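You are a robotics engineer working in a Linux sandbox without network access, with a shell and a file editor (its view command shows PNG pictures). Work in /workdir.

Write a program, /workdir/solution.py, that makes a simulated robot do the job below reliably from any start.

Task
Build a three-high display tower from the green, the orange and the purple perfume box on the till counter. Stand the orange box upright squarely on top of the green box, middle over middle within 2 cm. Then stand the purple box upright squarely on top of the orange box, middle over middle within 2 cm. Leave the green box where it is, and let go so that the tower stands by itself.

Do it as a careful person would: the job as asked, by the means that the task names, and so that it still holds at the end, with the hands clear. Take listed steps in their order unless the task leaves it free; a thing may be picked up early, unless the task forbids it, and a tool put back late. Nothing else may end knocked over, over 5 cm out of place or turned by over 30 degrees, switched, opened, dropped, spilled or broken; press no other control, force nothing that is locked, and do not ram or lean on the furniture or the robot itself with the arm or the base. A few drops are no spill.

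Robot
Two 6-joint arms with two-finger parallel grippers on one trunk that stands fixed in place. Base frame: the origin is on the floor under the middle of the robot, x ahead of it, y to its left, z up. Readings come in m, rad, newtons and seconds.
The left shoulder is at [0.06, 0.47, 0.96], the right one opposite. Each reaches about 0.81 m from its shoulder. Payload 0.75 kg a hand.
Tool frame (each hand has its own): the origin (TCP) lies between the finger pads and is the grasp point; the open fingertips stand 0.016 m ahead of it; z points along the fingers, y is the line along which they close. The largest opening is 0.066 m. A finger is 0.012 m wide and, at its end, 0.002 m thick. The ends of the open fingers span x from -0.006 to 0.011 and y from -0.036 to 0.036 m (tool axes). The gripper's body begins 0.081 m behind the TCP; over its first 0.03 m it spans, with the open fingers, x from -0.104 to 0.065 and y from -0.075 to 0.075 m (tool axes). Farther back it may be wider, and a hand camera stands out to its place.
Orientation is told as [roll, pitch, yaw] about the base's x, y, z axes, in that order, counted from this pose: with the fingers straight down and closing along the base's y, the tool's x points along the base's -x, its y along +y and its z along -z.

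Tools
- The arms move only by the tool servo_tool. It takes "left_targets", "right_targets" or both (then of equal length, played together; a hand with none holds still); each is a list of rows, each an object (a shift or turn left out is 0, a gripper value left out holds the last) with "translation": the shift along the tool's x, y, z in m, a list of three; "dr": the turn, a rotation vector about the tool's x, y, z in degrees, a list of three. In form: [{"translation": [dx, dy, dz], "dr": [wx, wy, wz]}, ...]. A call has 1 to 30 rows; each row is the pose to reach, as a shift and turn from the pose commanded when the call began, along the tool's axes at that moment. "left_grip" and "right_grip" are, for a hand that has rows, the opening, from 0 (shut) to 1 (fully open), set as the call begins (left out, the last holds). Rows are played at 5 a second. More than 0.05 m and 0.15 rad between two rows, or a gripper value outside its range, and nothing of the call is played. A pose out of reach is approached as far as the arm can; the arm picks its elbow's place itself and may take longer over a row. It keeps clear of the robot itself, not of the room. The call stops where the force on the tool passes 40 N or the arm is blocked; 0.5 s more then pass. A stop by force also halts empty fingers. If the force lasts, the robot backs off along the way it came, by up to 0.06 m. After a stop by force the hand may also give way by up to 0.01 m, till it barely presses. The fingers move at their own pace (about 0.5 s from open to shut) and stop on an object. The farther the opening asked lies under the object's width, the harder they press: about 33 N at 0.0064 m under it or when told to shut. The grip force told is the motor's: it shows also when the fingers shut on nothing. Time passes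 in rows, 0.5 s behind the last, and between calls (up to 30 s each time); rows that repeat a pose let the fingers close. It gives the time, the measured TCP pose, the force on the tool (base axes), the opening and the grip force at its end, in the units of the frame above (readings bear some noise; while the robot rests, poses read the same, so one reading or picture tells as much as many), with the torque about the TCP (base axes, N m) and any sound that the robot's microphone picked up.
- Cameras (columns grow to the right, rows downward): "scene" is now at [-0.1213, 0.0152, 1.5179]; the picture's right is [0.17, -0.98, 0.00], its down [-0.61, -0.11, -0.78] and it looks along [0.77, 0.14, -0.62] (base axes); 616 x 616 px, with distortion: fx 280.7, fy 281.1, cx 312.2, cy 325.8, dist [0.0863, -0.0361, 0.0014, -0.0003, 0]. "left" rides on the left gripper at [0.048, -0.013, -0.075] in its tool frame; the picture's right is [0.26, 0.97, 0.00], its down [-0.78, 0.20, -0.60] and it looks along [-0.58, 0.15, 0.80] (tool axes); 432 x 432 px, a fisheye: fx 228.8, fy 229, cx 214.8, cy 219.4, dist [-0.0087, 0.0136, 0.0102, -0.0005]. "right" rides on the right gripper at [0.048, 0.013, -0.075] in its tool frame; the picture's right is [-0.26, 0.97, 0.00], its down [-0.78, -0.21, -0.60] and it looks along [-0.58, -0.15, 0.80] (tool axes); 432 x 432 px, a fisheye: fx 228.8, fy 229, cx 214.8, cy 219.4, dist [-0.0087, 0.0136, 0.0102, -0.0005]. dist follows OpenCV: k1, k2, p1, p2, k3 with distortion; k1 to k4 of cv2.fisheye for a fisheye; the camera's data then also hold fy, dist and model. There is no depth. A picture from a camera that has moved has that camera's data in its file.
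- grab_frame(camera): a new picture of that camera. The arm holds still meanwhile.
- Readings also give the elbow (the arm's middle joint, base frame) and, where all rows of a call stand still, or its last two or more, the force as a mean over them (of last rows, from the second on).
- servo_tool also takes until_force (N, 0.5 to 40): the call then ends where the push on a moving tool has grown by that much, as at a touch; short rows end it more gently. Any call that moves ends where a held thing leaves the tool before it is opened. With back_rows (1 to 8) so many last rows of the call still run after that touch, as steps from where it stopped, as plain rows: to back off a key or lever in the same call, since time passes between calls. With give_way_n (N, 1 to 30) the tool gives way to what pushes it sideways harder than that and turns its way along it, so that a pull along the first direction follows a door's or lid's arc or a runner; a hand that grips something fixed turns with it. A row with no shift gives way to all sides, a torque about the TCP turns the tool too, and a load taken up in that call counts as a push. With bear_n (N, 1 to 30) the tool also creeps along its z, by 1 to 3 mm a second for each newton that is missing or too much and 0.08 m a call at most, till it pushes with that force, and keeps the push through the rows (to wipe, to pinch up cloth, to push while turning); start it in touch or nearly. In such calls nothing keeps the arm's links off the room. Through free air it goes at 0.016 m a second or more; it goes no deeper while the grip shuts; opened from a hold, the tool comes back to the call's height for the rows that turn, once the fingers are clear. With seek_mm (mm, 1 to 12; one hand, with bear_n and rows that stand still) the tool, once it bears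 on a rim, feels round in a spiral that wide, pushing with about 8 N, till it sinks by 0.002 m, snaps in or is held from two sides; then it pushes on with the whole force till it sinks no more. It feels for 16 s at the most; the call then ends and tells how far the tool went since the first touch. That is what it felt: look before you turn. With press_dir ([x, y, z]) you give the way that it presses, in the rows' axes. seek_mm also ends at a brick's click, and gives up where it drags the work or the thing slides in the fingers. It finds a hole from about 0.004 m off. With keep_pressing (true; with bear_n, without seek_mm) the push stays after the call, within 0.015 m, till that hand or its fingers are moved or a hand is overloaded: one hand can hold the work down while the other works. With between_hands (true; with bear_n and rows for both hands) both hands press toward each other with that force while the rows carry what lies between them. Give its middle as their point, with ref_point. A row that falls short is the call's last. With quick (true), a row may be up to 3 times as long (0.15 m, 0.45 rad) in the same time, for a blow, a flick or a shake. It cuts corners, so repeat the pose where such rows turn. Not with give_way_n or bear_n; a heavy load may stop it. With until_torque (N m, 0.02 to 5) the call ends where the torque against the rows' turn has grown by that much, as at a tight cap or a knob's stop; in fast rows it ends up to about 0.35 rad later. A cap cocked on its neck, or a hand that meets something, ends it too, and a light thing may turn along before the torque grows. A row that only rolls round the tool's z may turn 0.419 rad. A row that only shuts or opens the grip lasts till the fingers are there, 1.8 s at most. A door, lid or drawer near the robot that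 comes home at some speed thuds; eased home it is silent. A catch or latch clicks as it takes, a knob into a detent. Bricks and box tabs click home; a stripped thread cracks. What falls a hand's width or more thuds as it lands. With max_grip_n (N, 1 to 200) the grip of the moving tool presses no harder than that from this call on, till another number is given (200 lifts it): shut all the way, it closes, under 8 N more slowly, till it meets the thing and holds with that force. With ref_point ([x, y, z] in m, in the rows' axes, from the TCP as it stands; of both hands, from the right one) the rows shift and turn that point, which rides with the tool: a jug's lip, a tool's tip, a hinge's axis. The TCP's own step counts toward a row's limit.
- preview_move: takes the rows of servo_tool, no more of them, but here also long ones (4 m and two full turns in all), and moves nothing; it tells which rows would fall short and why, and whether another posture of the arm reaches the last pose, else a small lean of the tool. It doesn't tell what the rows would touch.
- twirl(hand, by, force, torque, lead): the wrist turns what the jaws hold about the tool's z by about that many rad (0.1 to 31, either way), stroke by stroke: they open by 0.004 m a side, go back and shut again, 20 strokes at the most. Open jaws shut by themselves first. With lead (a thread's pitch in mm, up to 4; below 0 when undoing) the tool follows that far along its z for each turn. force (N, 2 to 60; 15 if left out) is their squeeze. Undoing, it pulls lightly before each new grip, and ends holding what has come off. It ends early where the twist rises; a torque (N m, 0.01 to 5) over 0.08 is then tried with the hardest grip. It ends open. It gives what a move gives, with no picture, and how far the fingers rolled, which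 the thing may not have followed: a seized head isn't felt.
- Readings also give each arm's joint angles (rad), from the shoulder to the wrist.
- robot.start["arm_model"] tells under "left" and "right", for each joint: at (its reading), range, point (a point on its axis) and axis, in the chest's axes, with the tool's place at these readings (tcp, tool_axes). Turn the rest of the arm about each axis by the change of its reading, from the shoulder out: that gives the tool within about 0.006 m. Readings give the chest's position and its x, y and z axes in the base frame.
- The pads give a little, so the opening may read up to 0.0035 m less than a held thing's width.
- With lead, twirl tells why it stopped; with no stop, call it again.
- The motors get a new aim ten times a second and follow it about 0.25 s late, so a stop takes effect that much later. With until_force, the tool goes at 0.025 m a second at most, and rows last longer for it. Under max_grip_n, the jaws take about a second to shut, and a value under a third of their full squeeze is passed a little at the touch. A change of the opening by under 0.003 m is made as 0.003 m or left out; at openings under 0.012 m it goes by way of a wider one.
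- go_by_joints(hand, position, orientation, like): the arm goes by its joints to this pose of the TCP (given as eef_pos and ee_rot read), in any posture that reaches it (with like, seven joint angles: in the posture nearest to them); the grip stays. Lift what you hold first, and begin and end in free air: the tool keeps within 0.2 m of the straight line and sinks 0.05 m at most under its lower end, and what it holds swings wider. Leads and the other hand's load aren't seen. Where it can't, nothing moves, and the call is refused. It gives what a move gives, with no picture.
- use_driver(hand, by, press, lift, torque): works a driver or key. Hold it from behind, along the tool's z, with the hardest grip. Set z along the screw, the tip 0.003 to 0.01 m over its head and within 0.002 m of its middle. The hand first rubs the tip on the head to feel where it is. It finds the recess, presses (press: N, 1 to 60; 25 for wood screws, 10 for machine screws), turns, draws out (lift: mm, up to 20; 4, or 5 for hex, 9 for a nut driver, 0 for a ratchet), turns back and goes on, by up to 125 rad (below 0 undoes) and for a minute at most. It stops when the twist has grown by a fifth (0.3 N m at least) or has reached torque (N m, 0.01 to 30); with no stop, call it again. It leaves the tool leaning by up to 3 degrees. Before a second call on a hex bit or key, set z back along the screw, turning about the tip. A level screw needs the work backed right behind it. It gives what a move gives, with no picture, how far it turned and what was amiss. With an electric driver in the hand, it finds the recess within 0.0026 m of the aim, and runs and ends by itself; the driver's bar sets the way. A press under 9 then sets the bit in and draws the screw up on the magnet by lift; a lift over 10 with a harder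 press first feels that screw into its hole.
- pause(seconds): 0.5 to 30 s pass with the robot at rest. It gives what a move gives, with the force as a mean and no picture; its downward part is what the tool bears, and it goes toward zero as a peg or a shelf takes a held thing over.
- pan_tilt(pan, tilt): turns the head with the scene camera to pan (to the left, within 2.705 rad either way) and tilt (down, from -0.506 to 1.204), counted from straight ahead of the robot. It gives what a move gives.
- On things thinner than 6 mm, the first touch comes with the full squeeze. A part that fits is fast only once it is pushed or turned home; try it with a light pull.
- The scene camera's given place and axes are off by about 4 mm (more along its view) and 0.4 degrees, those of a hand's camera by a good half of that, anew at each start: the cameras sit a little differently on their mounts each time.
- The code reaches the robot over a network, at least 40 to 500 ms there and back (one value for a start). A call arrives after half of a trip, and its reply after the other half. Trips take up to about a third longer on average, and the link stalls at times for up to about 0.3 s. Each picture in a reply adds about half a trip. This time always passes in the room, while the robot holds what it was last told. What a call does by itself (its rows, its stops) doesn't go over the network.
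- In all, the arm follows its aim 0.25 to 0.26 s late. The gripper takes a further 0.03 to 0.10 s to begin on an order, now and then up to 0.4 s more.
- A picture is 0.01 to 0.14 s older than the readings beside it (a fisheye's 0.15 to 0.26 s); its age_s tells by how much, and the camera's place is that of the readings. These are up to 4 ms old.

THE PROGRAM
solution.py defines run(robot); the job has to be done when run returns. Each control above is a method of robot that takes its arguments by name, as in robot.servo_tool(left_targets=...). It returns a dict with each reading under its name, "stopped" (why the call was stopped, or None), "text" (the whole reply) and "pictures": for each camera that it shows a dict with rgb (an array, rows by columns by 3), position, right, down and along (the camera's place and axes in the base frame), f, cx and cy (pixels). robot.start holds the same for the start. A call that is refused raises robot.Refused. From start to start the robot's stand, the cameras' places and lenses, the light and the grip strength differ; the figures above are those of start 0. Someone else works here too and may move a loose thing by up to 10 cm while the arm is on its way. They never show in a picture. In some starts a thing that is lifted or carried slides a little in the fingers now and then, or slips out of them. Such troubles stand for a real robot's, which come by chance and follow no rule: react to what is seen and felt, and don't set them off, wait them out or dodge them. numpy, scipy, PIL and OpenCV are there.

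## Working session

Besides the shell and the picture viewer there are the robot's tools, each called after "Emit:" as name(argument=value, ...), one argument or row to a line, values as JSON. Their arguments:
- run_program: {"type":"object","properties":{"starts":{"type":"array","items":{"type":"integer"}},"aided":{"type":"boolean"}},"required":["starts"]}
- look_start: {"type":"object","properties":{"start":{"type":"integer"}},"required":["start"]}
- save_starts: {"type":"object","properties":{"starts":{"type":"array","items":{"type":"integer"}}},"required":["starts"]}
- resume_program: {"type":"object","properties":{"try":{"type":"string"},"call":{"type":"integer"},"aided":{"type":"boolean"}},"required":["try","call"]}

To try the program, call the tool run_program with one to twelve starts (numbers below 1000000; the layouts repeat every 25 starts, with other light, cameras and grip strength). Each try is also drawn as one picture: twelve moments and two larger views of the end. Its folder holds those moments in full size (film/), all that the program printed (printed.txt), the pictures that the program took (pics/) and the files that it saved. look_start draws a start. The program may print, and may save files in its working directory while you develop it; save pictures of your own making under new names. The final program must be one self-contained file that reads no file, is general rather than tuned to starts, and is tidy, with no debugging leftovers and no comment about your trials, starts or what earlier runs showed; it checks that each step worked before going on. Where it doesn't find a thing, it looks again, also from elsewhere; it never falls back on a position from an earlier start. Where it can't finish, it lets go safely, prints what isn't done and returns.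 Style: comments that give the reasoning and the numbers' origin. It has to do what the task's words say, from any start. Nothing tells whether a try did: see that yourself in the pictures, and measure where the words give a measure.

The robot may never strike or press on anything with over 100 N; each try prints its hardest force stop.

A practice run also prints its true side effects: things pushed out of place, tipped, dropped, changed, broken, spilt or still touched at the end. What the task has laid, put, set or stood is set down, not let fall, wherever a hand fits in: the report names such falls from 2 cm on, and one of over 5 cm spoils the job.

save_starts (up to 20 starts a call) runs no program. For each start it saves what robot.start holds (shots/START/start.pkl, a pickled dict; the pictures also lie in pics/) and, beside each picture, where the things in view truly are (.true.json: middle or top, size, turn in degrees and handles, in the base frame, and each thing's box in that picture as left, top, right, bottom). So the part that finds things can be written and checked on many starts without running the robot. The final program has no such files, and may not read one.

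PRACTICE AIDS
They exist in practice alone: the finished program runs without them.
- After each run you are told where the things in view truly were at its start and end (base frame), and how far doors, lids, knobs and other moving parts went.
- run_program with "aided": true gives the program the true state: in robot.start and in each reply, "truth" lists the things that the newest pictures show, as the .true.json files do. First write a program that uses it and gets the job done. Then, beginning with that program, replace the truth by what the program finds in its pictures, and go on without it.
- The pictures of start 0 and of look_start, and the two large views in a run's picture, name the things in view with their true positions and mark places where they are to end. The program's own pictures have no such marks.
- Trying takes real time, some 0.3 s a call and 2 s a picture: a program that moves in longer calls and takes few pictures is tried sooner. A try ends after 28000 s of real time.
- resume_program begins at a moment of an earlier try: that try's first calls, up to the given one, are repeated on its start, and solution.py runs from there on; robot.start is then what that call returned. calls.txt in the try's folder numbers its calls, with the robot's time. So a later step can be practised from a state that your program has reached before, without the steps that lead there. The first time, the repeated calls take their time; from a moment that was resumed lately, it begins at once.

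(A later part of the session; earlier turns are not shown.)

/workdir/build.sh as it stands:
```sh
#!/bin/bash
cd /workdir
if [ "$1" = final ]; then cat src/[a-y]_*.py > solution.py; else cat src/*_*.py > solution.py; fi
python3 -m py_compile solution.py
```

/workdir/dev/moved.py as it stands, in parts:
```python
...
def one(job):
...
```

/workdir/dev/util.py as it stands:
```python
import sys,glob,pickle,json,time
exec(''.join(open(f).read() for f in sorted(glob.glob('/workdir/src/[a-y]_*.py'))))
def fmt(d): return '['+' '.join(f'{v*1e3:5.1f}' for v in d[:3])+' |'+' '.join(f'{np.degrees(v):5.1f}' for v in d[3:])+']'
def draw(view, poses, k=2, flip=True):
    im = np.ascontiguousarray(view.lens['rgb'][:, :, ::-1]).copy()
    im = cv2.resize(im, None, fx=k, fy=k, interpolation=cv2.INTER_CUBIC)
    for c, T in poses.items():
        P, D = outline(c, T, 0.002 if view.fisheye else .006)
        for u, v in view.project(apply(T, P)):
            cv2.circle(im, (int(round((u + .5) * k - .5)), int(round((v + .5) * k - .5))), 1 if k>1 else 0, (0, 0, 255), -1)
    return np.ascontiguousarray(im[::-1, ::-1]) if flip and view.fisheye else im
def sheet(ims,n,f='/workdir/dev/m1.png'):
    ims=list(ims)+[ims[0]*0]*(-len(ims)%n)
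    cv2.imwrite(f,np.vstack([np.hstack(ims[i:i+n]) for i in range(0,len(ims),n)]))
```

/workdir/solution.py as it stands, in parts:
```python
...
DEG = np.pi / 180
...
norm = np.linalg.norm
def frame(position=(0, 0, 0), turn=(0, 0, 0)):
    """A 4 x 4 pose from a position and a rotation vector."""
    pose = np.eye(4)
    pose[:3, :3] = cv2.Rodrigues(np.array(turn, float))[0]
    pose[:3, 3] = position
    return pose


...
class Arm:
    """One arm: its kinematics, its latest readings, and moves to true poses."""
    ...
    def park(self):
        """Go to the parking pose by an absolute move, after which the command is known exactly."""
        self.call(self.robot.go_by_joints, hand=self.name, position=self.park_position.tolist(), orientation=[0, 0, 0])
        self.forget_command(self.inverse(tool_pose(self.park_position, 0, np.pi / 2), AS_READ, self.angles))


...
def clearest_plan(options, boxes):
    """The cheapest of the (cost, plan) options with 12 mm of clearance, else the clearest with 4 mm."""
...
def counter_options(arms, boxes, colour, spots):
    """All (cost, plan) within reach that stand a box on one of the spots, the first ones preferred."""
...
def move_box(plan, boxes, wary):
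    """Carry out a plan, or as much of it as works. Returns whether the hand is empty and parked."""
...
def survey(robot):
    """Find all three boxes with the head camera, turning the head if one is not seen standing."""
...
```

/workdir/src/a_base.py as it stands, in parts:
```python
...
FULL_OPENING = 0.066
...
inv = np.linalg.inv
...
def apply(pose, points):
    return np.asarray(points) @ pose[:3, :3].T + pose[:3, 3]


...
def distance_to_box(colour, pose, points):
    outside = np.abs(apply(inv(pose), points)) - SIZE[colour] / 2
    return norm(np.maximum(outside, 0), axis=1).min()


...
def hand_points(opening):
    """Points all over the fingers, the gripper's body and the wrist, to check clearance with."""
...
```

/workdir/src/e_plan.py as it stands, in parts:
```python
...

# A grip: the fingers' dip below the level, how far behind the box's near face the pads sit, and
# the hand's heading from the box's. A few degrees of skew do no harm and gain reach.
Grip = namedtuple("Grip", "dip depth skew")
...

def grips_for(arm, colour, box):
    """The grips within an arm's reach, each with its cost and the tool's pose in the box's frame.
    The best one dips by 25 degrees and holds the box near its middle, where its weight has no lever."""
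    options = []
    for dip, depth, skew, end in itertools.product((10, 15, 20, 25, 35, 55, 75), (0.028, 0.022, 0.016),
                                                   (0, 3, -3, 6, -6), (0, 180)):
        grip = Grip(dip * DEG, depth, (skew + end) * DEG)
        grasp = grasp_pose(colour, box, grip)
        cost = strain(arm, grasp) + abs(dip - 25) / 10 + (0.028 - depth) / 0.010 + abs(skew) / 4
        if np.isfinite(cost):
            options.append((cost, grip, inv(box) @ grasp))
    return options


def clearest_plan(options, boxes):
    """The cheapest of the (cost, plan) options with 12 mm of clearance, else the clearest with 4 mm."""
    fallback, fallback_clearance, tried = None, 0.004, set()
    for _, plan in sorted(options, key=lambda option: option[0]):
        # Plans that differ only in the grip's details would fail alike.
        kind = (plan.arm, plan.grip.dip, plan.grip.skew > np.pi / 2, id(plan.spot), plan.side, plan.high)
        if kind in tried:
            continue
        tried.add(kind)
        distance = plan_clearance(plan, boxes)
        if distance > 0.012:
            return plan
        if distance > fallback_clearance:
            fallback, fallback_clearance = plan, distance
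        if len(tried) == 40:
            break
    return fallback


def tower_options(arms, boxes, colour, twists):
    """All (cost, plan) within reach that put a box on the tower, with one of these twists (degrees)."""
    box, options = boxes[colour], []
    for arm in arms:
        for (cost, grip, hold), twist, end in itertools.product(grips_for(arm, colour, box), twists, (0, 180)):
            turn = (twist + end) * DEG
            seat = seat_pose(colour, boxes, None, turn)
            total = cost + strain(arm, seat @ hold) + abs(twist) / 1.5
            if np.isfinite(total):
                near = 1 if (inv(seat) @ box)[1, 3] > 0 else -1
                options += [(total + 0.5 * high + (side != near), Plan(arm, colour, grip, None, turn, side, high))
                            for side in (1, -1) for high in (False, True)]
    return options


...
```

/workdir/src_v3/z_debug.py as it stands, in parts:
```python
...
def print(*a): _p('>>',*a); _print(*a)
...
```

```bash
cd /workdir && python3 - <<'E'
def sub(p,*pairs):
    p='/workdir/src/'+p; s=open(p).read()
    for a,b in pairs:
        assert s.count(a)==1,(p,a); s=s.replace(a,b)
    open(p,'w').write(s)
sub('e_plan.py',
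('def grips_for(arm, colour, box):','def grips_for(arm, colour, boxes):'),
('''    The best one dips by 25 degrees and holds the box near its middle, where its weight has no lever."""
    options = []
''','''    The best one dips by 25 degrees, holds the box near its middle, where its weight has no lever,
    and keeps the open hand well clear of the other boxes."""
    box, hand, options = boxes[colour], hand_points(FULL_OPENING), []
'''),
('''        if np.isfinite(cost):
            options.append((cost, grip, inv(box) @ grasp))
''','''        room = min(distance_to_box(c, pose, apply(grasp, hand)) for c, pose in boxes.items() if c != colour)
        if np.isfinite(cost) and room > LEAST_ROOM:
            options.append((cost + max(0, AMPLE_ROOM - room) / 0.002, grip, inv(box) @ grasp))
'''),
('''
# A grip: the''','''# Room between the hand and other boxes: what it strays by on a long move, and on a gentle one.
AMPLE_ROOM, LEAST_ROOM = 0.012, 0.004

# A grip: the'''),
('with 12 mm of clearance, else the clearest with 4 mm."""','that has ample room, else the roomiest that will do."""'),
('None, 0.004, set()','None, LEAST_ROOM, set()'),
('if distance > 0.012:','if distance > AMPLE_ROOM:'),
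('''    box, options = boxes[colour], []
    for arm in arms:
        for (cost, grip, hold), (rank, spot) in itertools.product(grips_for(arm, colour, box),''','''    options = []
    for arm in arms:
        for (cost, grip, hold), (rank, spot) in itertools.product(grips_for(arm, colour, boxes),'''),
('grips_for(arm, colour, box), twists','grips_for(arm, colour, boxes), twists'))
E
timeout 560 python3 dev/moved.py
```

```text
Counter({'plain': 98, 'NONE': 6, 'relay': 4})
0g(-36,-66,3)NONE 0g(-74,67,14)NONE 0g(-53,-71,8)NONE 0g(37,50,-2)relay 0g(31,-81,-15)relay 0g(6,-42,7)relay 1g(-60,-59,3)NONE 1g(28,-63,14)relay 1o(31,79,-9)NONE 2g(-64,69,-3)NONE
```

```bash
cd /workdir && cat > dev/relay_tail.py <<'E'

# ---- scenario: layout B: purple or orange stood close beside the green box; others: a forced relay
_job=_run
def _run(robot):
    global tower_options
    arms=[Arm(robot,n) for n in('left','right')]
    for a in arms: a.park()
    view,boxes=survey(robot); odd=int(robot.start['pictures']['scene']['f']*10)%2
    if boxes['green'][1,3]>.04:
        g=boxes['green'][:3,3]
        for _ in range(3):
            spot=frame([g[0]-.03,g[1]+.072,.9475],(0,0,-8*DEG*odd))
            if norm(spot[:2,3]-boxes['purple'][:2,3])<.015: break
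            plan=clearest_plan(counter_options(arms,boxes,'purple',[spot]),boxes)
            print('SETUP tight',odd); move_box(plan,boxes,False); view,boxes=survey(robot)
    else:
        real=tower_options; st={'orange','purple'}
        def tower_options(a,b,c,t):
            if c in st: st.remove(c); return []
            return real(a,b,c,t)
        print('SETUP relay')
    _job(robot)
E
./build.sh && cat dev/relay_tail.py >> solution.py
```

```text
(no output)
```

Emit:
run_program(
  starts=[1,4,6,8],
  aided=true,
)

```text
start 1: the program ran to its end; ended at 140 s after 95 calls; force stops 0; side effects: none; picture: runs/014_start1/film.png
truly, at the start (base frame, m): perfume box middle [0.5, -0.08, 0.947], turned 0.0 degrees; perfume box middle [0.54, 0.06, 0.962], turned 0.0 degrees; perfume box middle [0.5, 0.2, 0.947], turned 0.0 degrees; banknote middle [0.45, -0.46, 0.9], its own corners [[0.416, -0.39, 0.9], [0.416, -0.53, 0.9], [0.484, -0.53, 0.9], [0.484, -0.39, 0.9]], 100% lying open; till total key middle [0.53, 0.61, 1.004], slid to -0.0 (shut 0.0, open 0.004); banknote middle [0.45, -0.63, 0.9], its own corners [[0.416, -0.56, 0.9], [0.416, -0.7, 0.9], [0.484, -0.7, 0.9], [0.484, -0.56, 0.9]], 100% lying open; till void key middle [0.58, 0.61, 1.004], slid to -0.0 (shut 0.0, open 0.004); bank card middle [0.45, -0.27, 0.904], turned -85.0 degrees; change mat middle [0.45, -0.27, 0.902], turned -90.0 degrees; till no sale key middle [0.63, 0.61, 1.004], slid to -0.0 (shut 0.0, open 0.004); cash drawer middle [0.606, 0.58, 0.932], slid to 0.0 (shut 0.0, open 0.22); coin middle [0.43, -0.16, 0.901], turned -90.0 degrees
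truly, at the end (base frame, m): perfume box middle [0.541, 0.06, 1.072], turned 1.0 degrees; perfume box middle [0.54, 0.06, 0.962], turned 0.0 degrees; perfume box middle [0.541, 0.06, 1.167], turned 0.0 degrees; till total key middle [0.53, 0.61, 1.004], slid to -0.0 (shut 0.0, open 0.004); banknote middle [0.45, -0.46, 0.9], its own corners [[0.416, -0.39, 0.9], [0.416, -0.53, 0.9], [0.484, -0.53, 0.9], [0.484, -0.39, 0.9]], 100% lying open; till void key middle [0.58, 0.61, 1.004], slid to -0.0 (shut 0.0, open 0.004); banknote middle [0.45, -0.63, 0.9], its own corners [[0.416, -0.56, 0.9], [0.416, -0.7, 0.9], [0.484, -0.7, 0.9], [0.484, -0.56, 0.9]], 100% lying open; bank card middle [0.45, -0.27, 0.904], turned -85.0 degrees; change mat middle [0.45, -0.27, 0.902], turned -90.0 degrees; till no sale key middle [0.63, 0.61, 1.004], slid to -0.0 (shut 0.0, open 0.004); cash drawer middle [0.606, 0.58, 0.932], slid to 0.0 (shut 0.0, open 0.22)
truly, parts that move: till total key slides from 0 (shut) to 4 (open) mm: -0 at the start, -0 to -0 on the way, -0 at the end; till void key slides from 0 (shut) to 4 (open) mm: -0 at the start, -0 to -0 on the way, -0 at the end; till no sale key slides from 0 (shut) to 4 (open) mm: -0 at the start, -0 to -0 on the way, -0 at the end; cash drawer slides from 0 (shut) to 220 (open) mm: 0 at the start, 0 to 0 on the way, 0 at the end; card terminal clear key slides from 0 (shut) to 4 (open) mm: -0 at the start, -0 to -0 on the way, -0 at the end; card terminal zero key slides from 0 (shut) to 4 (open) mm: -0 at the start, -0 to -0 on the way, -0 at the end; card terminal enter key slides from 0 (shut) to 4 (open) mm: -0 at the start, -0 to -0 on the way, -0 at the end; card terminal seven key slides from 0 (shut) to 4 (open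) mm: -0 at the start, -0 to -0 on the way, -0 at the end
SETUP tight 1
The orange box stands on the green one, about 3 mm off its middle.
The purple box stands on the orange one, about 5 mm off its middle.

start 4: the program ran to its end; ended at 170 s after 94 calls; force stops 0; side effects: none; picture: runs/014_start4/film.png
truly, at the start (base frame, m): perfume box middle [0.5, -0.08, 0.947], turned 0.0 degrees; perfume box middle [0.54, 0.06, 0.962], turned 0.0 degrees; perfume box middle [0.5, 0.2, 0.947], turned 0.0 degrees; banknote middle [0.45, -0.46, 0.9], its own corners [[0.416, -0.39, 0.9], [0.416, -0.53, 0.9], [0.484, -0.53, 0.9], [0.484, -0.39, 0.9]], 100% lying open; banknote middle [0.45, -0.63, 0.9], its own corners [[0.416, -0.56, 0.9], [0.416, -0.7, 0.9], [0.484, -0.7, 0.9], [0.484, -0.56, 0.9]], 100% lying open; bank card middle [0.45, -0.27, 0.904], turned -85.0 degrees; change mat middle [0.45, -0.27, 0.902], turned -90.0 degrees; coin middle [0.43, -0.16, 0.901], turned -90.0 degrees
truly, at the end (base frame, m): perfume box middle [0.544, 0.06, 1.072], turned 0.0 degrees; perfume box middle [0.54, 0.06, 0.962], turned 0.0 degrees; perfume box middle [0.547, 0.061, 1.167], turned 0.0 degrees; till total key middle [0.53, 0.61, 1.004], slid to -0.0 (shut 0.0, open 0.004); banknote middle [0.45, -0.46, 0.9], its own corners [[0.416, -0.39, 0.9], [0.416, -0.53, 0.9], [0.484, -0.53, 0.9], [0.484, -0.39, 0.9]], 100% lying open; till void key middle [0.58, 0.61, 1.004], slid to -0.0 (shut 0.0, open 0.004); banknote middle [0.45, -0.63, 0.9], its own corners [[0.416, -0.56, 0.9], [0.416, -0.7, 0.9], [0.484, -0.7, 0.9], [0.484, -0.56, 0.9]], 100% lying open; bank card middle [0.45, -0.27, 0.904], turned -85.0 degrees; change mat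 middle [0.45, -0.27, 0.902], turned -90.0 degrees; till no sale key middle [0.63, 0.61, 1.004], slid to -0.0 (shut 0.0, open 0.004); cash drawer middle [0.606, 0.58, 0.932], slid to 0.0 (shut 0.0, open 0.22)
truly, parts that move: till total key slides from 0 (shut) to 4 (open) mm: -0 at the start, -0 to -0 on the way, -0 at the end; till void key slides from 0 (shut) to 4 (open) mm: -0 at the start, -0 to -0 on the way, -0 at the end; till no sale key slides from 0 (shut) to 4 (open) mm: -0 at the start, -0 to -0 on the way, -0 at the end; cash drawer slides from 0 (shut) to 220 (open) mm: 0 at the start, 0 to 0 on the way, 0 at the end; card terminal clear key slides from 0 (shut) to 4 (open) mm: -0 at the start, -0 to -0 on the way, -0 at the end; card terminal zero key slides from 0 (shut) to 4 (open) mm: -0 at the start, -0 to -0 on the way, -0 at the end; card terminal enter key slides from 0 (shut) to 4 (open) mm: -0 at the start, -0 to -0 on the way, -0 at the end; card terminal seven key slides from 0 (shut) to 4 (open) mm: -0 at the start, -0 to -0 on the way, -0 at the end
SETUP tight 1
The orange box stands on the green one, about 2 mm off its middle.
The purple box stands on the orange one, about 2 mm off its middle.

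start 6: the program ran to its end; ended at 203 s after 126 calls; force stops 0; side effects: none; picture: runs/014_start6/film.png
truly, at the start (base frame, m): perfume box middle [0.5, -0.13, 0.947], turned 0.0 degrees; perfume box middle [0.54, 0.01, 0.962], turned 0.0 degrees; perfume box middle [0.5, 0.15, 0.947], turned 0.0 degrees; till total key middle [0.53, 0.56, 1.004], slid to -0.0 (shut 0.0, open 0.004); banknote middle [0.45, -0.51, 0.9], its own corners [[0.416, -0.44, 0.9], [0.416, -0.58, 0.9], [0.484, -0.58, 0.9], [0.484, -0.44, 0.9]], 100% lying open; bank card middle [0.45, -0.32, 0.904], turned -85.0 degrees; till void key middle [0.58, 0.56, 1.004], slid to -0.0 (shut 0.0, open 0.004); change mat middle [0.45, -0.32, 0.902], turned -90.0 degrees; banknote middle [0.45, -0.68, 0.9], its own corners [[0.416, -0.61, 0.9], [0.416, -0.75, 0.9], [0.484, -0.75, 0.9], [0.484, -0.61, 0.9]], 100% lying open; till no sale key middle [0.63, 0.56, 1.004], slid to -0.0 (shut 0.0, open 0.004); cash drawer middle [0.606, 0.53, 0.932], slid to 0.0 (shut 0.0, open 0.22); coin middle [0.43, -0.21, 0.901], turned -90.0 degrees
truly, at the end (base frame, m): perfume box middle [0.541, 0.011, 1.072], turned 0.0 degrees; perfume box middle [0.54, 0.01, 0.962], turned 0.0 degrees; perfume box middle [0.543, 0.011, 1.167], turned 0.0 degrees; till total key middle [0.53, 0.56, 1.004], slid to -0.0 (shut 0.0, open 0.004); banknote middle [0.45, -0.51, 0.9], its own corners [[0.416, -0.44, 0.9], [0.416, -0.58, 0.9], [0.484, -0.58, 0.9], [0.484, -0.44, 0.9]], 100% lying open; till void key middle [0.58, 0.56, 1.004], slid to -0.0 (shut 0.0, open 0.004); bank card middle [0.45, -0.32, 0.904], turned -85.0 degrees; change mat middle [0.45, -0.32, 0.902], turned -90.0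 degrees; till no sale key middle [0.63, 0.56, 1.004], slid to -0.0 (shut 0.0, open 0.004); banknote middle [0.45, -0.68, 0.9], its own corners [[0.416, -0.61, 0.9], [0.416, -0.75, 0.9], [0.484, -0.75, 0.9], [0.484, -0.61, 0.9]], 100% lying open; cash drawer middle [0.606, 0.53, 0.932], slid to 0.0 (shut 0.0, open 0.22); coin middle [0.43, -0.21, 0.901], turned -90.0 degrees
truly, parts that move: till total key slides from 0 (shut) to 4 (open) mm: -0 at the start, -0 to -0 on the way, -0 at the end; till void key slides from 0 (shut) to 4 (open) mm: -0 at the start, -0 to -0 on the way, -0 at the end; till no sale key slides from 0 (shut) to 4 (open) mm: -0 at the start, -0 to -0 on the way, -0 at the end; cash drawer slides from 0 (shut) to 220 (open) mm: 0 at the start, 0 to 0 on the way, 0 at the end; tag deactivator power switch turns from 0 (shut) to 50 (open) degrees: -0 at the start, -0 to -0 on the way, -0 at the end; card terminal enter key slides from 0 (shut) to 4 (open) mm: -0 at the start, -0 to -0 on the way, -0 at the end; card terminal zero key slides from 0 (shut) to 4 (open) mm: -0 at the start, -0 to -0 on the way, -0 at the end; card terminal nine key slides from 0 (shut) to 4 (open) mm: -0 at the start, -0 to -0 on the way, -0 at the end
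SETUP relay
The orange box stands on the green one, about 4 mm off its middle.
The purple box stands on the orange one, about 3 mm off its middle.

start 8: the program ran to its end; ended at 204 s after 125 calls; force stops 0; side effects: none; picture: runs/014_start8/film.png
truly, at the start (base frame, m): perfume box middle [0.4, -0.18, 0.947], turned 0.0 degrees; perfume box middle [0.44, -0.04, 0.962], turned 0.0 degrees; perfume box middle [0.4, 0.1, 0.947], turned 0.0 degrees; till total key middle [0.43, 0.51, 1.004], slid to -0.0 (shut 0.0, open 0.004); till void key middle [0.48, 0.51, 1.004], slid to -0.0 (shut 0.0, open 0.004); till no sale key middle [0.53, 0.51, 1.004], slid to -0.0 (shut 0.0, open 0.004); cash drawer middle [0.506, 0.48, 0.932], slid to 0.0 (shut 0.0, open 0.22); coin middle [0.33, -0.26, 0.901], turned -90.0 degrees; bank card middle [0.35, -0.37, 0.904], turned -85.0 degrees; change mat middle [0.35, -0.37, 0.902], turned -90.0 degrees; till roll middle [0.6, 0.605, 1.027], turned -90.0 degrees; till middle [0.57, 0.48, 1.015], turned -90.0 degrees; tag deactivator power switch middle [0.595, -0.18, 0.934], turned to -0.0 degrees (shut 0.0, open 50.0); calculator middle [0.38, 0.8, 0.91], turned -90.0 degrees
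truly, at the end (base frame, m): perfume box middle [0.442, -0.039, 1.072], turned -1.0 degrees; perfume box middle [0.44, -0.04, 0.962], turned 0.0 degrees; perfume box middle [0.442, -0.039, 1.167], turned -2.0 degrees; till total key middle [0.43, 0.51, 1.004], slid to -0.0 (shut 0.0, open 0.004); till void key middle [0.48, 0.51, 1.004], slid to -0.0 (shut 0.0, open 0.004); till no sale key middle [0.53, 0.51, 1.004], slid to -0.0 (shut 0.0, open 0.004); bank card middle [0.35, -0.37, 0.904], turned -85.0 degrees; banknote middle [0.35, -0.56, 0.9], its own corners [[0.316, -0.49, 0.9], [0.316, -0.63, 0.9], [0.384, -0.63, 0.9], [0.384, -0.49, 0.9]], 100% lying open; change mat middle [0.35, -0.37, 0.902], turned -90.0 degrees; cash drawer middle [0.506, 0.48, 0.932], slid to 0.0 (shut 0.0, open 0.22); till roll middle [0.6, 0.605, 1.027], turned -90.0 degrees; coin middle [0.33, -0.26, 0.901], turned -90.0 degrees; till middle [0.57, 0.48, 1.015], turned -90.0 degrees; banknote middle [0.35, -0.73, 0.9], its own corners [[0.316, -0.66, 0.9], [0.316, -0.8, 0.9], [0.384, -0.8, 0.9], [0.384, -0.66, 0.9]], 100% lying open
truly, parts that move: till total key slides from 0 (shut) to 4 (open) mm: -0 at the start, -0 to -0 on the way, -0 at the end; till void key slides from 0 (shut) to 4 (open) mm: -0 at the start, -0 to -0 on the way, -0 at the end; till no sale key slides from 0 (shut) to 4 (open) mm: -0 at the start, -0 to -0 on the way, -0 at the end; cash drawer slides from 0 (shut) to 220 (open) mm: 0 at the start, 0 to 0 on the way, 0 at the end; tag deactivator power switch turns from 0 (shut) to 50 (open) degrees: -0 at the start, -0 to -0 on the way, -0 at the end; card terminal enter key slides from 0 (shut) to 4 (open) mm: -0 at the start, -0 to -0 on the way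, -0 at the end; card terminal zero key slides from 0 (shut) to 4 (open) mm: -0 at the start, -0 to -0 on the way, -0 at the end; card terminal nine key slides from 0 (shut) to 4 (open) mm: -0 at the start, -0 to -0 on the way, -0 at the end
SETUP relay
The orange box stands on the green one, about 2 mm off its middle.
The purple box stands on the orange one, about 1 mm off its middle.
```

```bash
cd /workdir && ./build.sh final; for s in 1 4 6 8; do echo == $s; grep -h '^plan' runs/014_start$s/trace.txt | uniq | tr -d "' " | tr '\n' ' '; done
```

```text
== 1
plan(left,purple,10,0.028,0,array([0.52,0.14]),0,0,False) plan(left,orange,20,0.028,-6,None,0,-1,False) plan(left,purple,10,0.016,0,None,0,1,False) plan(left,purple,15,0.016,-3,None,0,1,False) == 4
plan(left,purple,10,0.028,0,array([0.5,0.13]),0,0,False) plan(left,orange,20,0.028,-3,None,0,-1,False) plan(left,orange,20,0.028,-6,None,0,-1,False) plan(left,purple,25,0.022,0,None,0,1,False) plan(left,purple,20,0.028,0,None,0,1,False) == 6
planNone plan(right,orange,25,0.028,0,array([0.36,0.]),0,0,False) plan(left,orange,25,0.028,0,None,0,-1,False) planNone plan(left,purple,25,0.028,0,array([0.36,0.]),0,0,False) plan(left,purple,10,0.028,-3,None,0,-1,False) plan(left,purple,10,0.028,-6,None,0,-1,False) == 8
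planNone plan(right,orange,25,0.028,0,array([0.3,0.]),0,0,False) plan(right,orange,25,0.028,0,None,0,1,False) planNone plan(left,purple,25,0.028,0,array([0.3,0.]),0,0,False) plan(right,purple,25,0.028,0,None,0,1,False) 
```

```bash
cd /workdir && ./build.sh final && rm -rf src_v4 && cp -r src src_v4; awk 'length>120' solution.py; grep -n -i -E 'truth|pickle|open\(|imwrite|debug|trial|INJECT|SETUP' solution.py; grep -n '^import\|^from' solution.py; tail -30 solution.py
```

```text
307:    def misses(trial):
308:        poses = poses_for(trial)
9:import copy
10:import itertools
11:from collections import namedtuple
13:import cv2
14:import numpy as np
15:from scipy import ndimage
16:from scipy.spatial.transform import Rotation
    plan = plan_move(arms, view, boxes, colour)
    if plan is None:
        raise Trouble(f"no arm has a clear way to bring the {colour} box to the tower")
    return plan


def run(robot):
    arms = [Arm(robot, name) for name in ("left", "right")]
    parked, before = all([persist(arm.park) for arm in arms]), {}
    # Each turn starts from what is seen, so a box that has slipped or been moved is simply taken
    # again. The job itself takes two turns; the others are for such mishaps.
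    for turns_left in reversed(range(16)):
        view, boxes = survey(robot)
        # The head camera measures an offset to about 5 mm, so 15 mm keeps within the 2 cm allowed.
        undone = [colour for colour in STANDS_ON if offset_of(colour, boxes) > 0.015]
        if not (undone and parked and turns_left):
            break
        try:
            plan = next_plan(arms, view, boxes, undone[0])
        except Trouble as trouble:
            print(f"Giving up, as {trouble}.")
            break
        # If all is as it was a turn ago, no box had been moved, and that false alarm must not recur.
        parked, before = move_box(plan, boxes, wary=not unmoved(before, boxes)), boxes
    for colour, lower in STANDS_ON.items():
        if colour in undone:
            print(f"Not done: the {colour} box does not stand on the middle of the {lower} one.")
        else:
            millimetres = round(1000 * offset_of(colour, boxes))
            print(f"The {colour} box stands on the {lower} one, about {millimetres} mm off its middle.")
```

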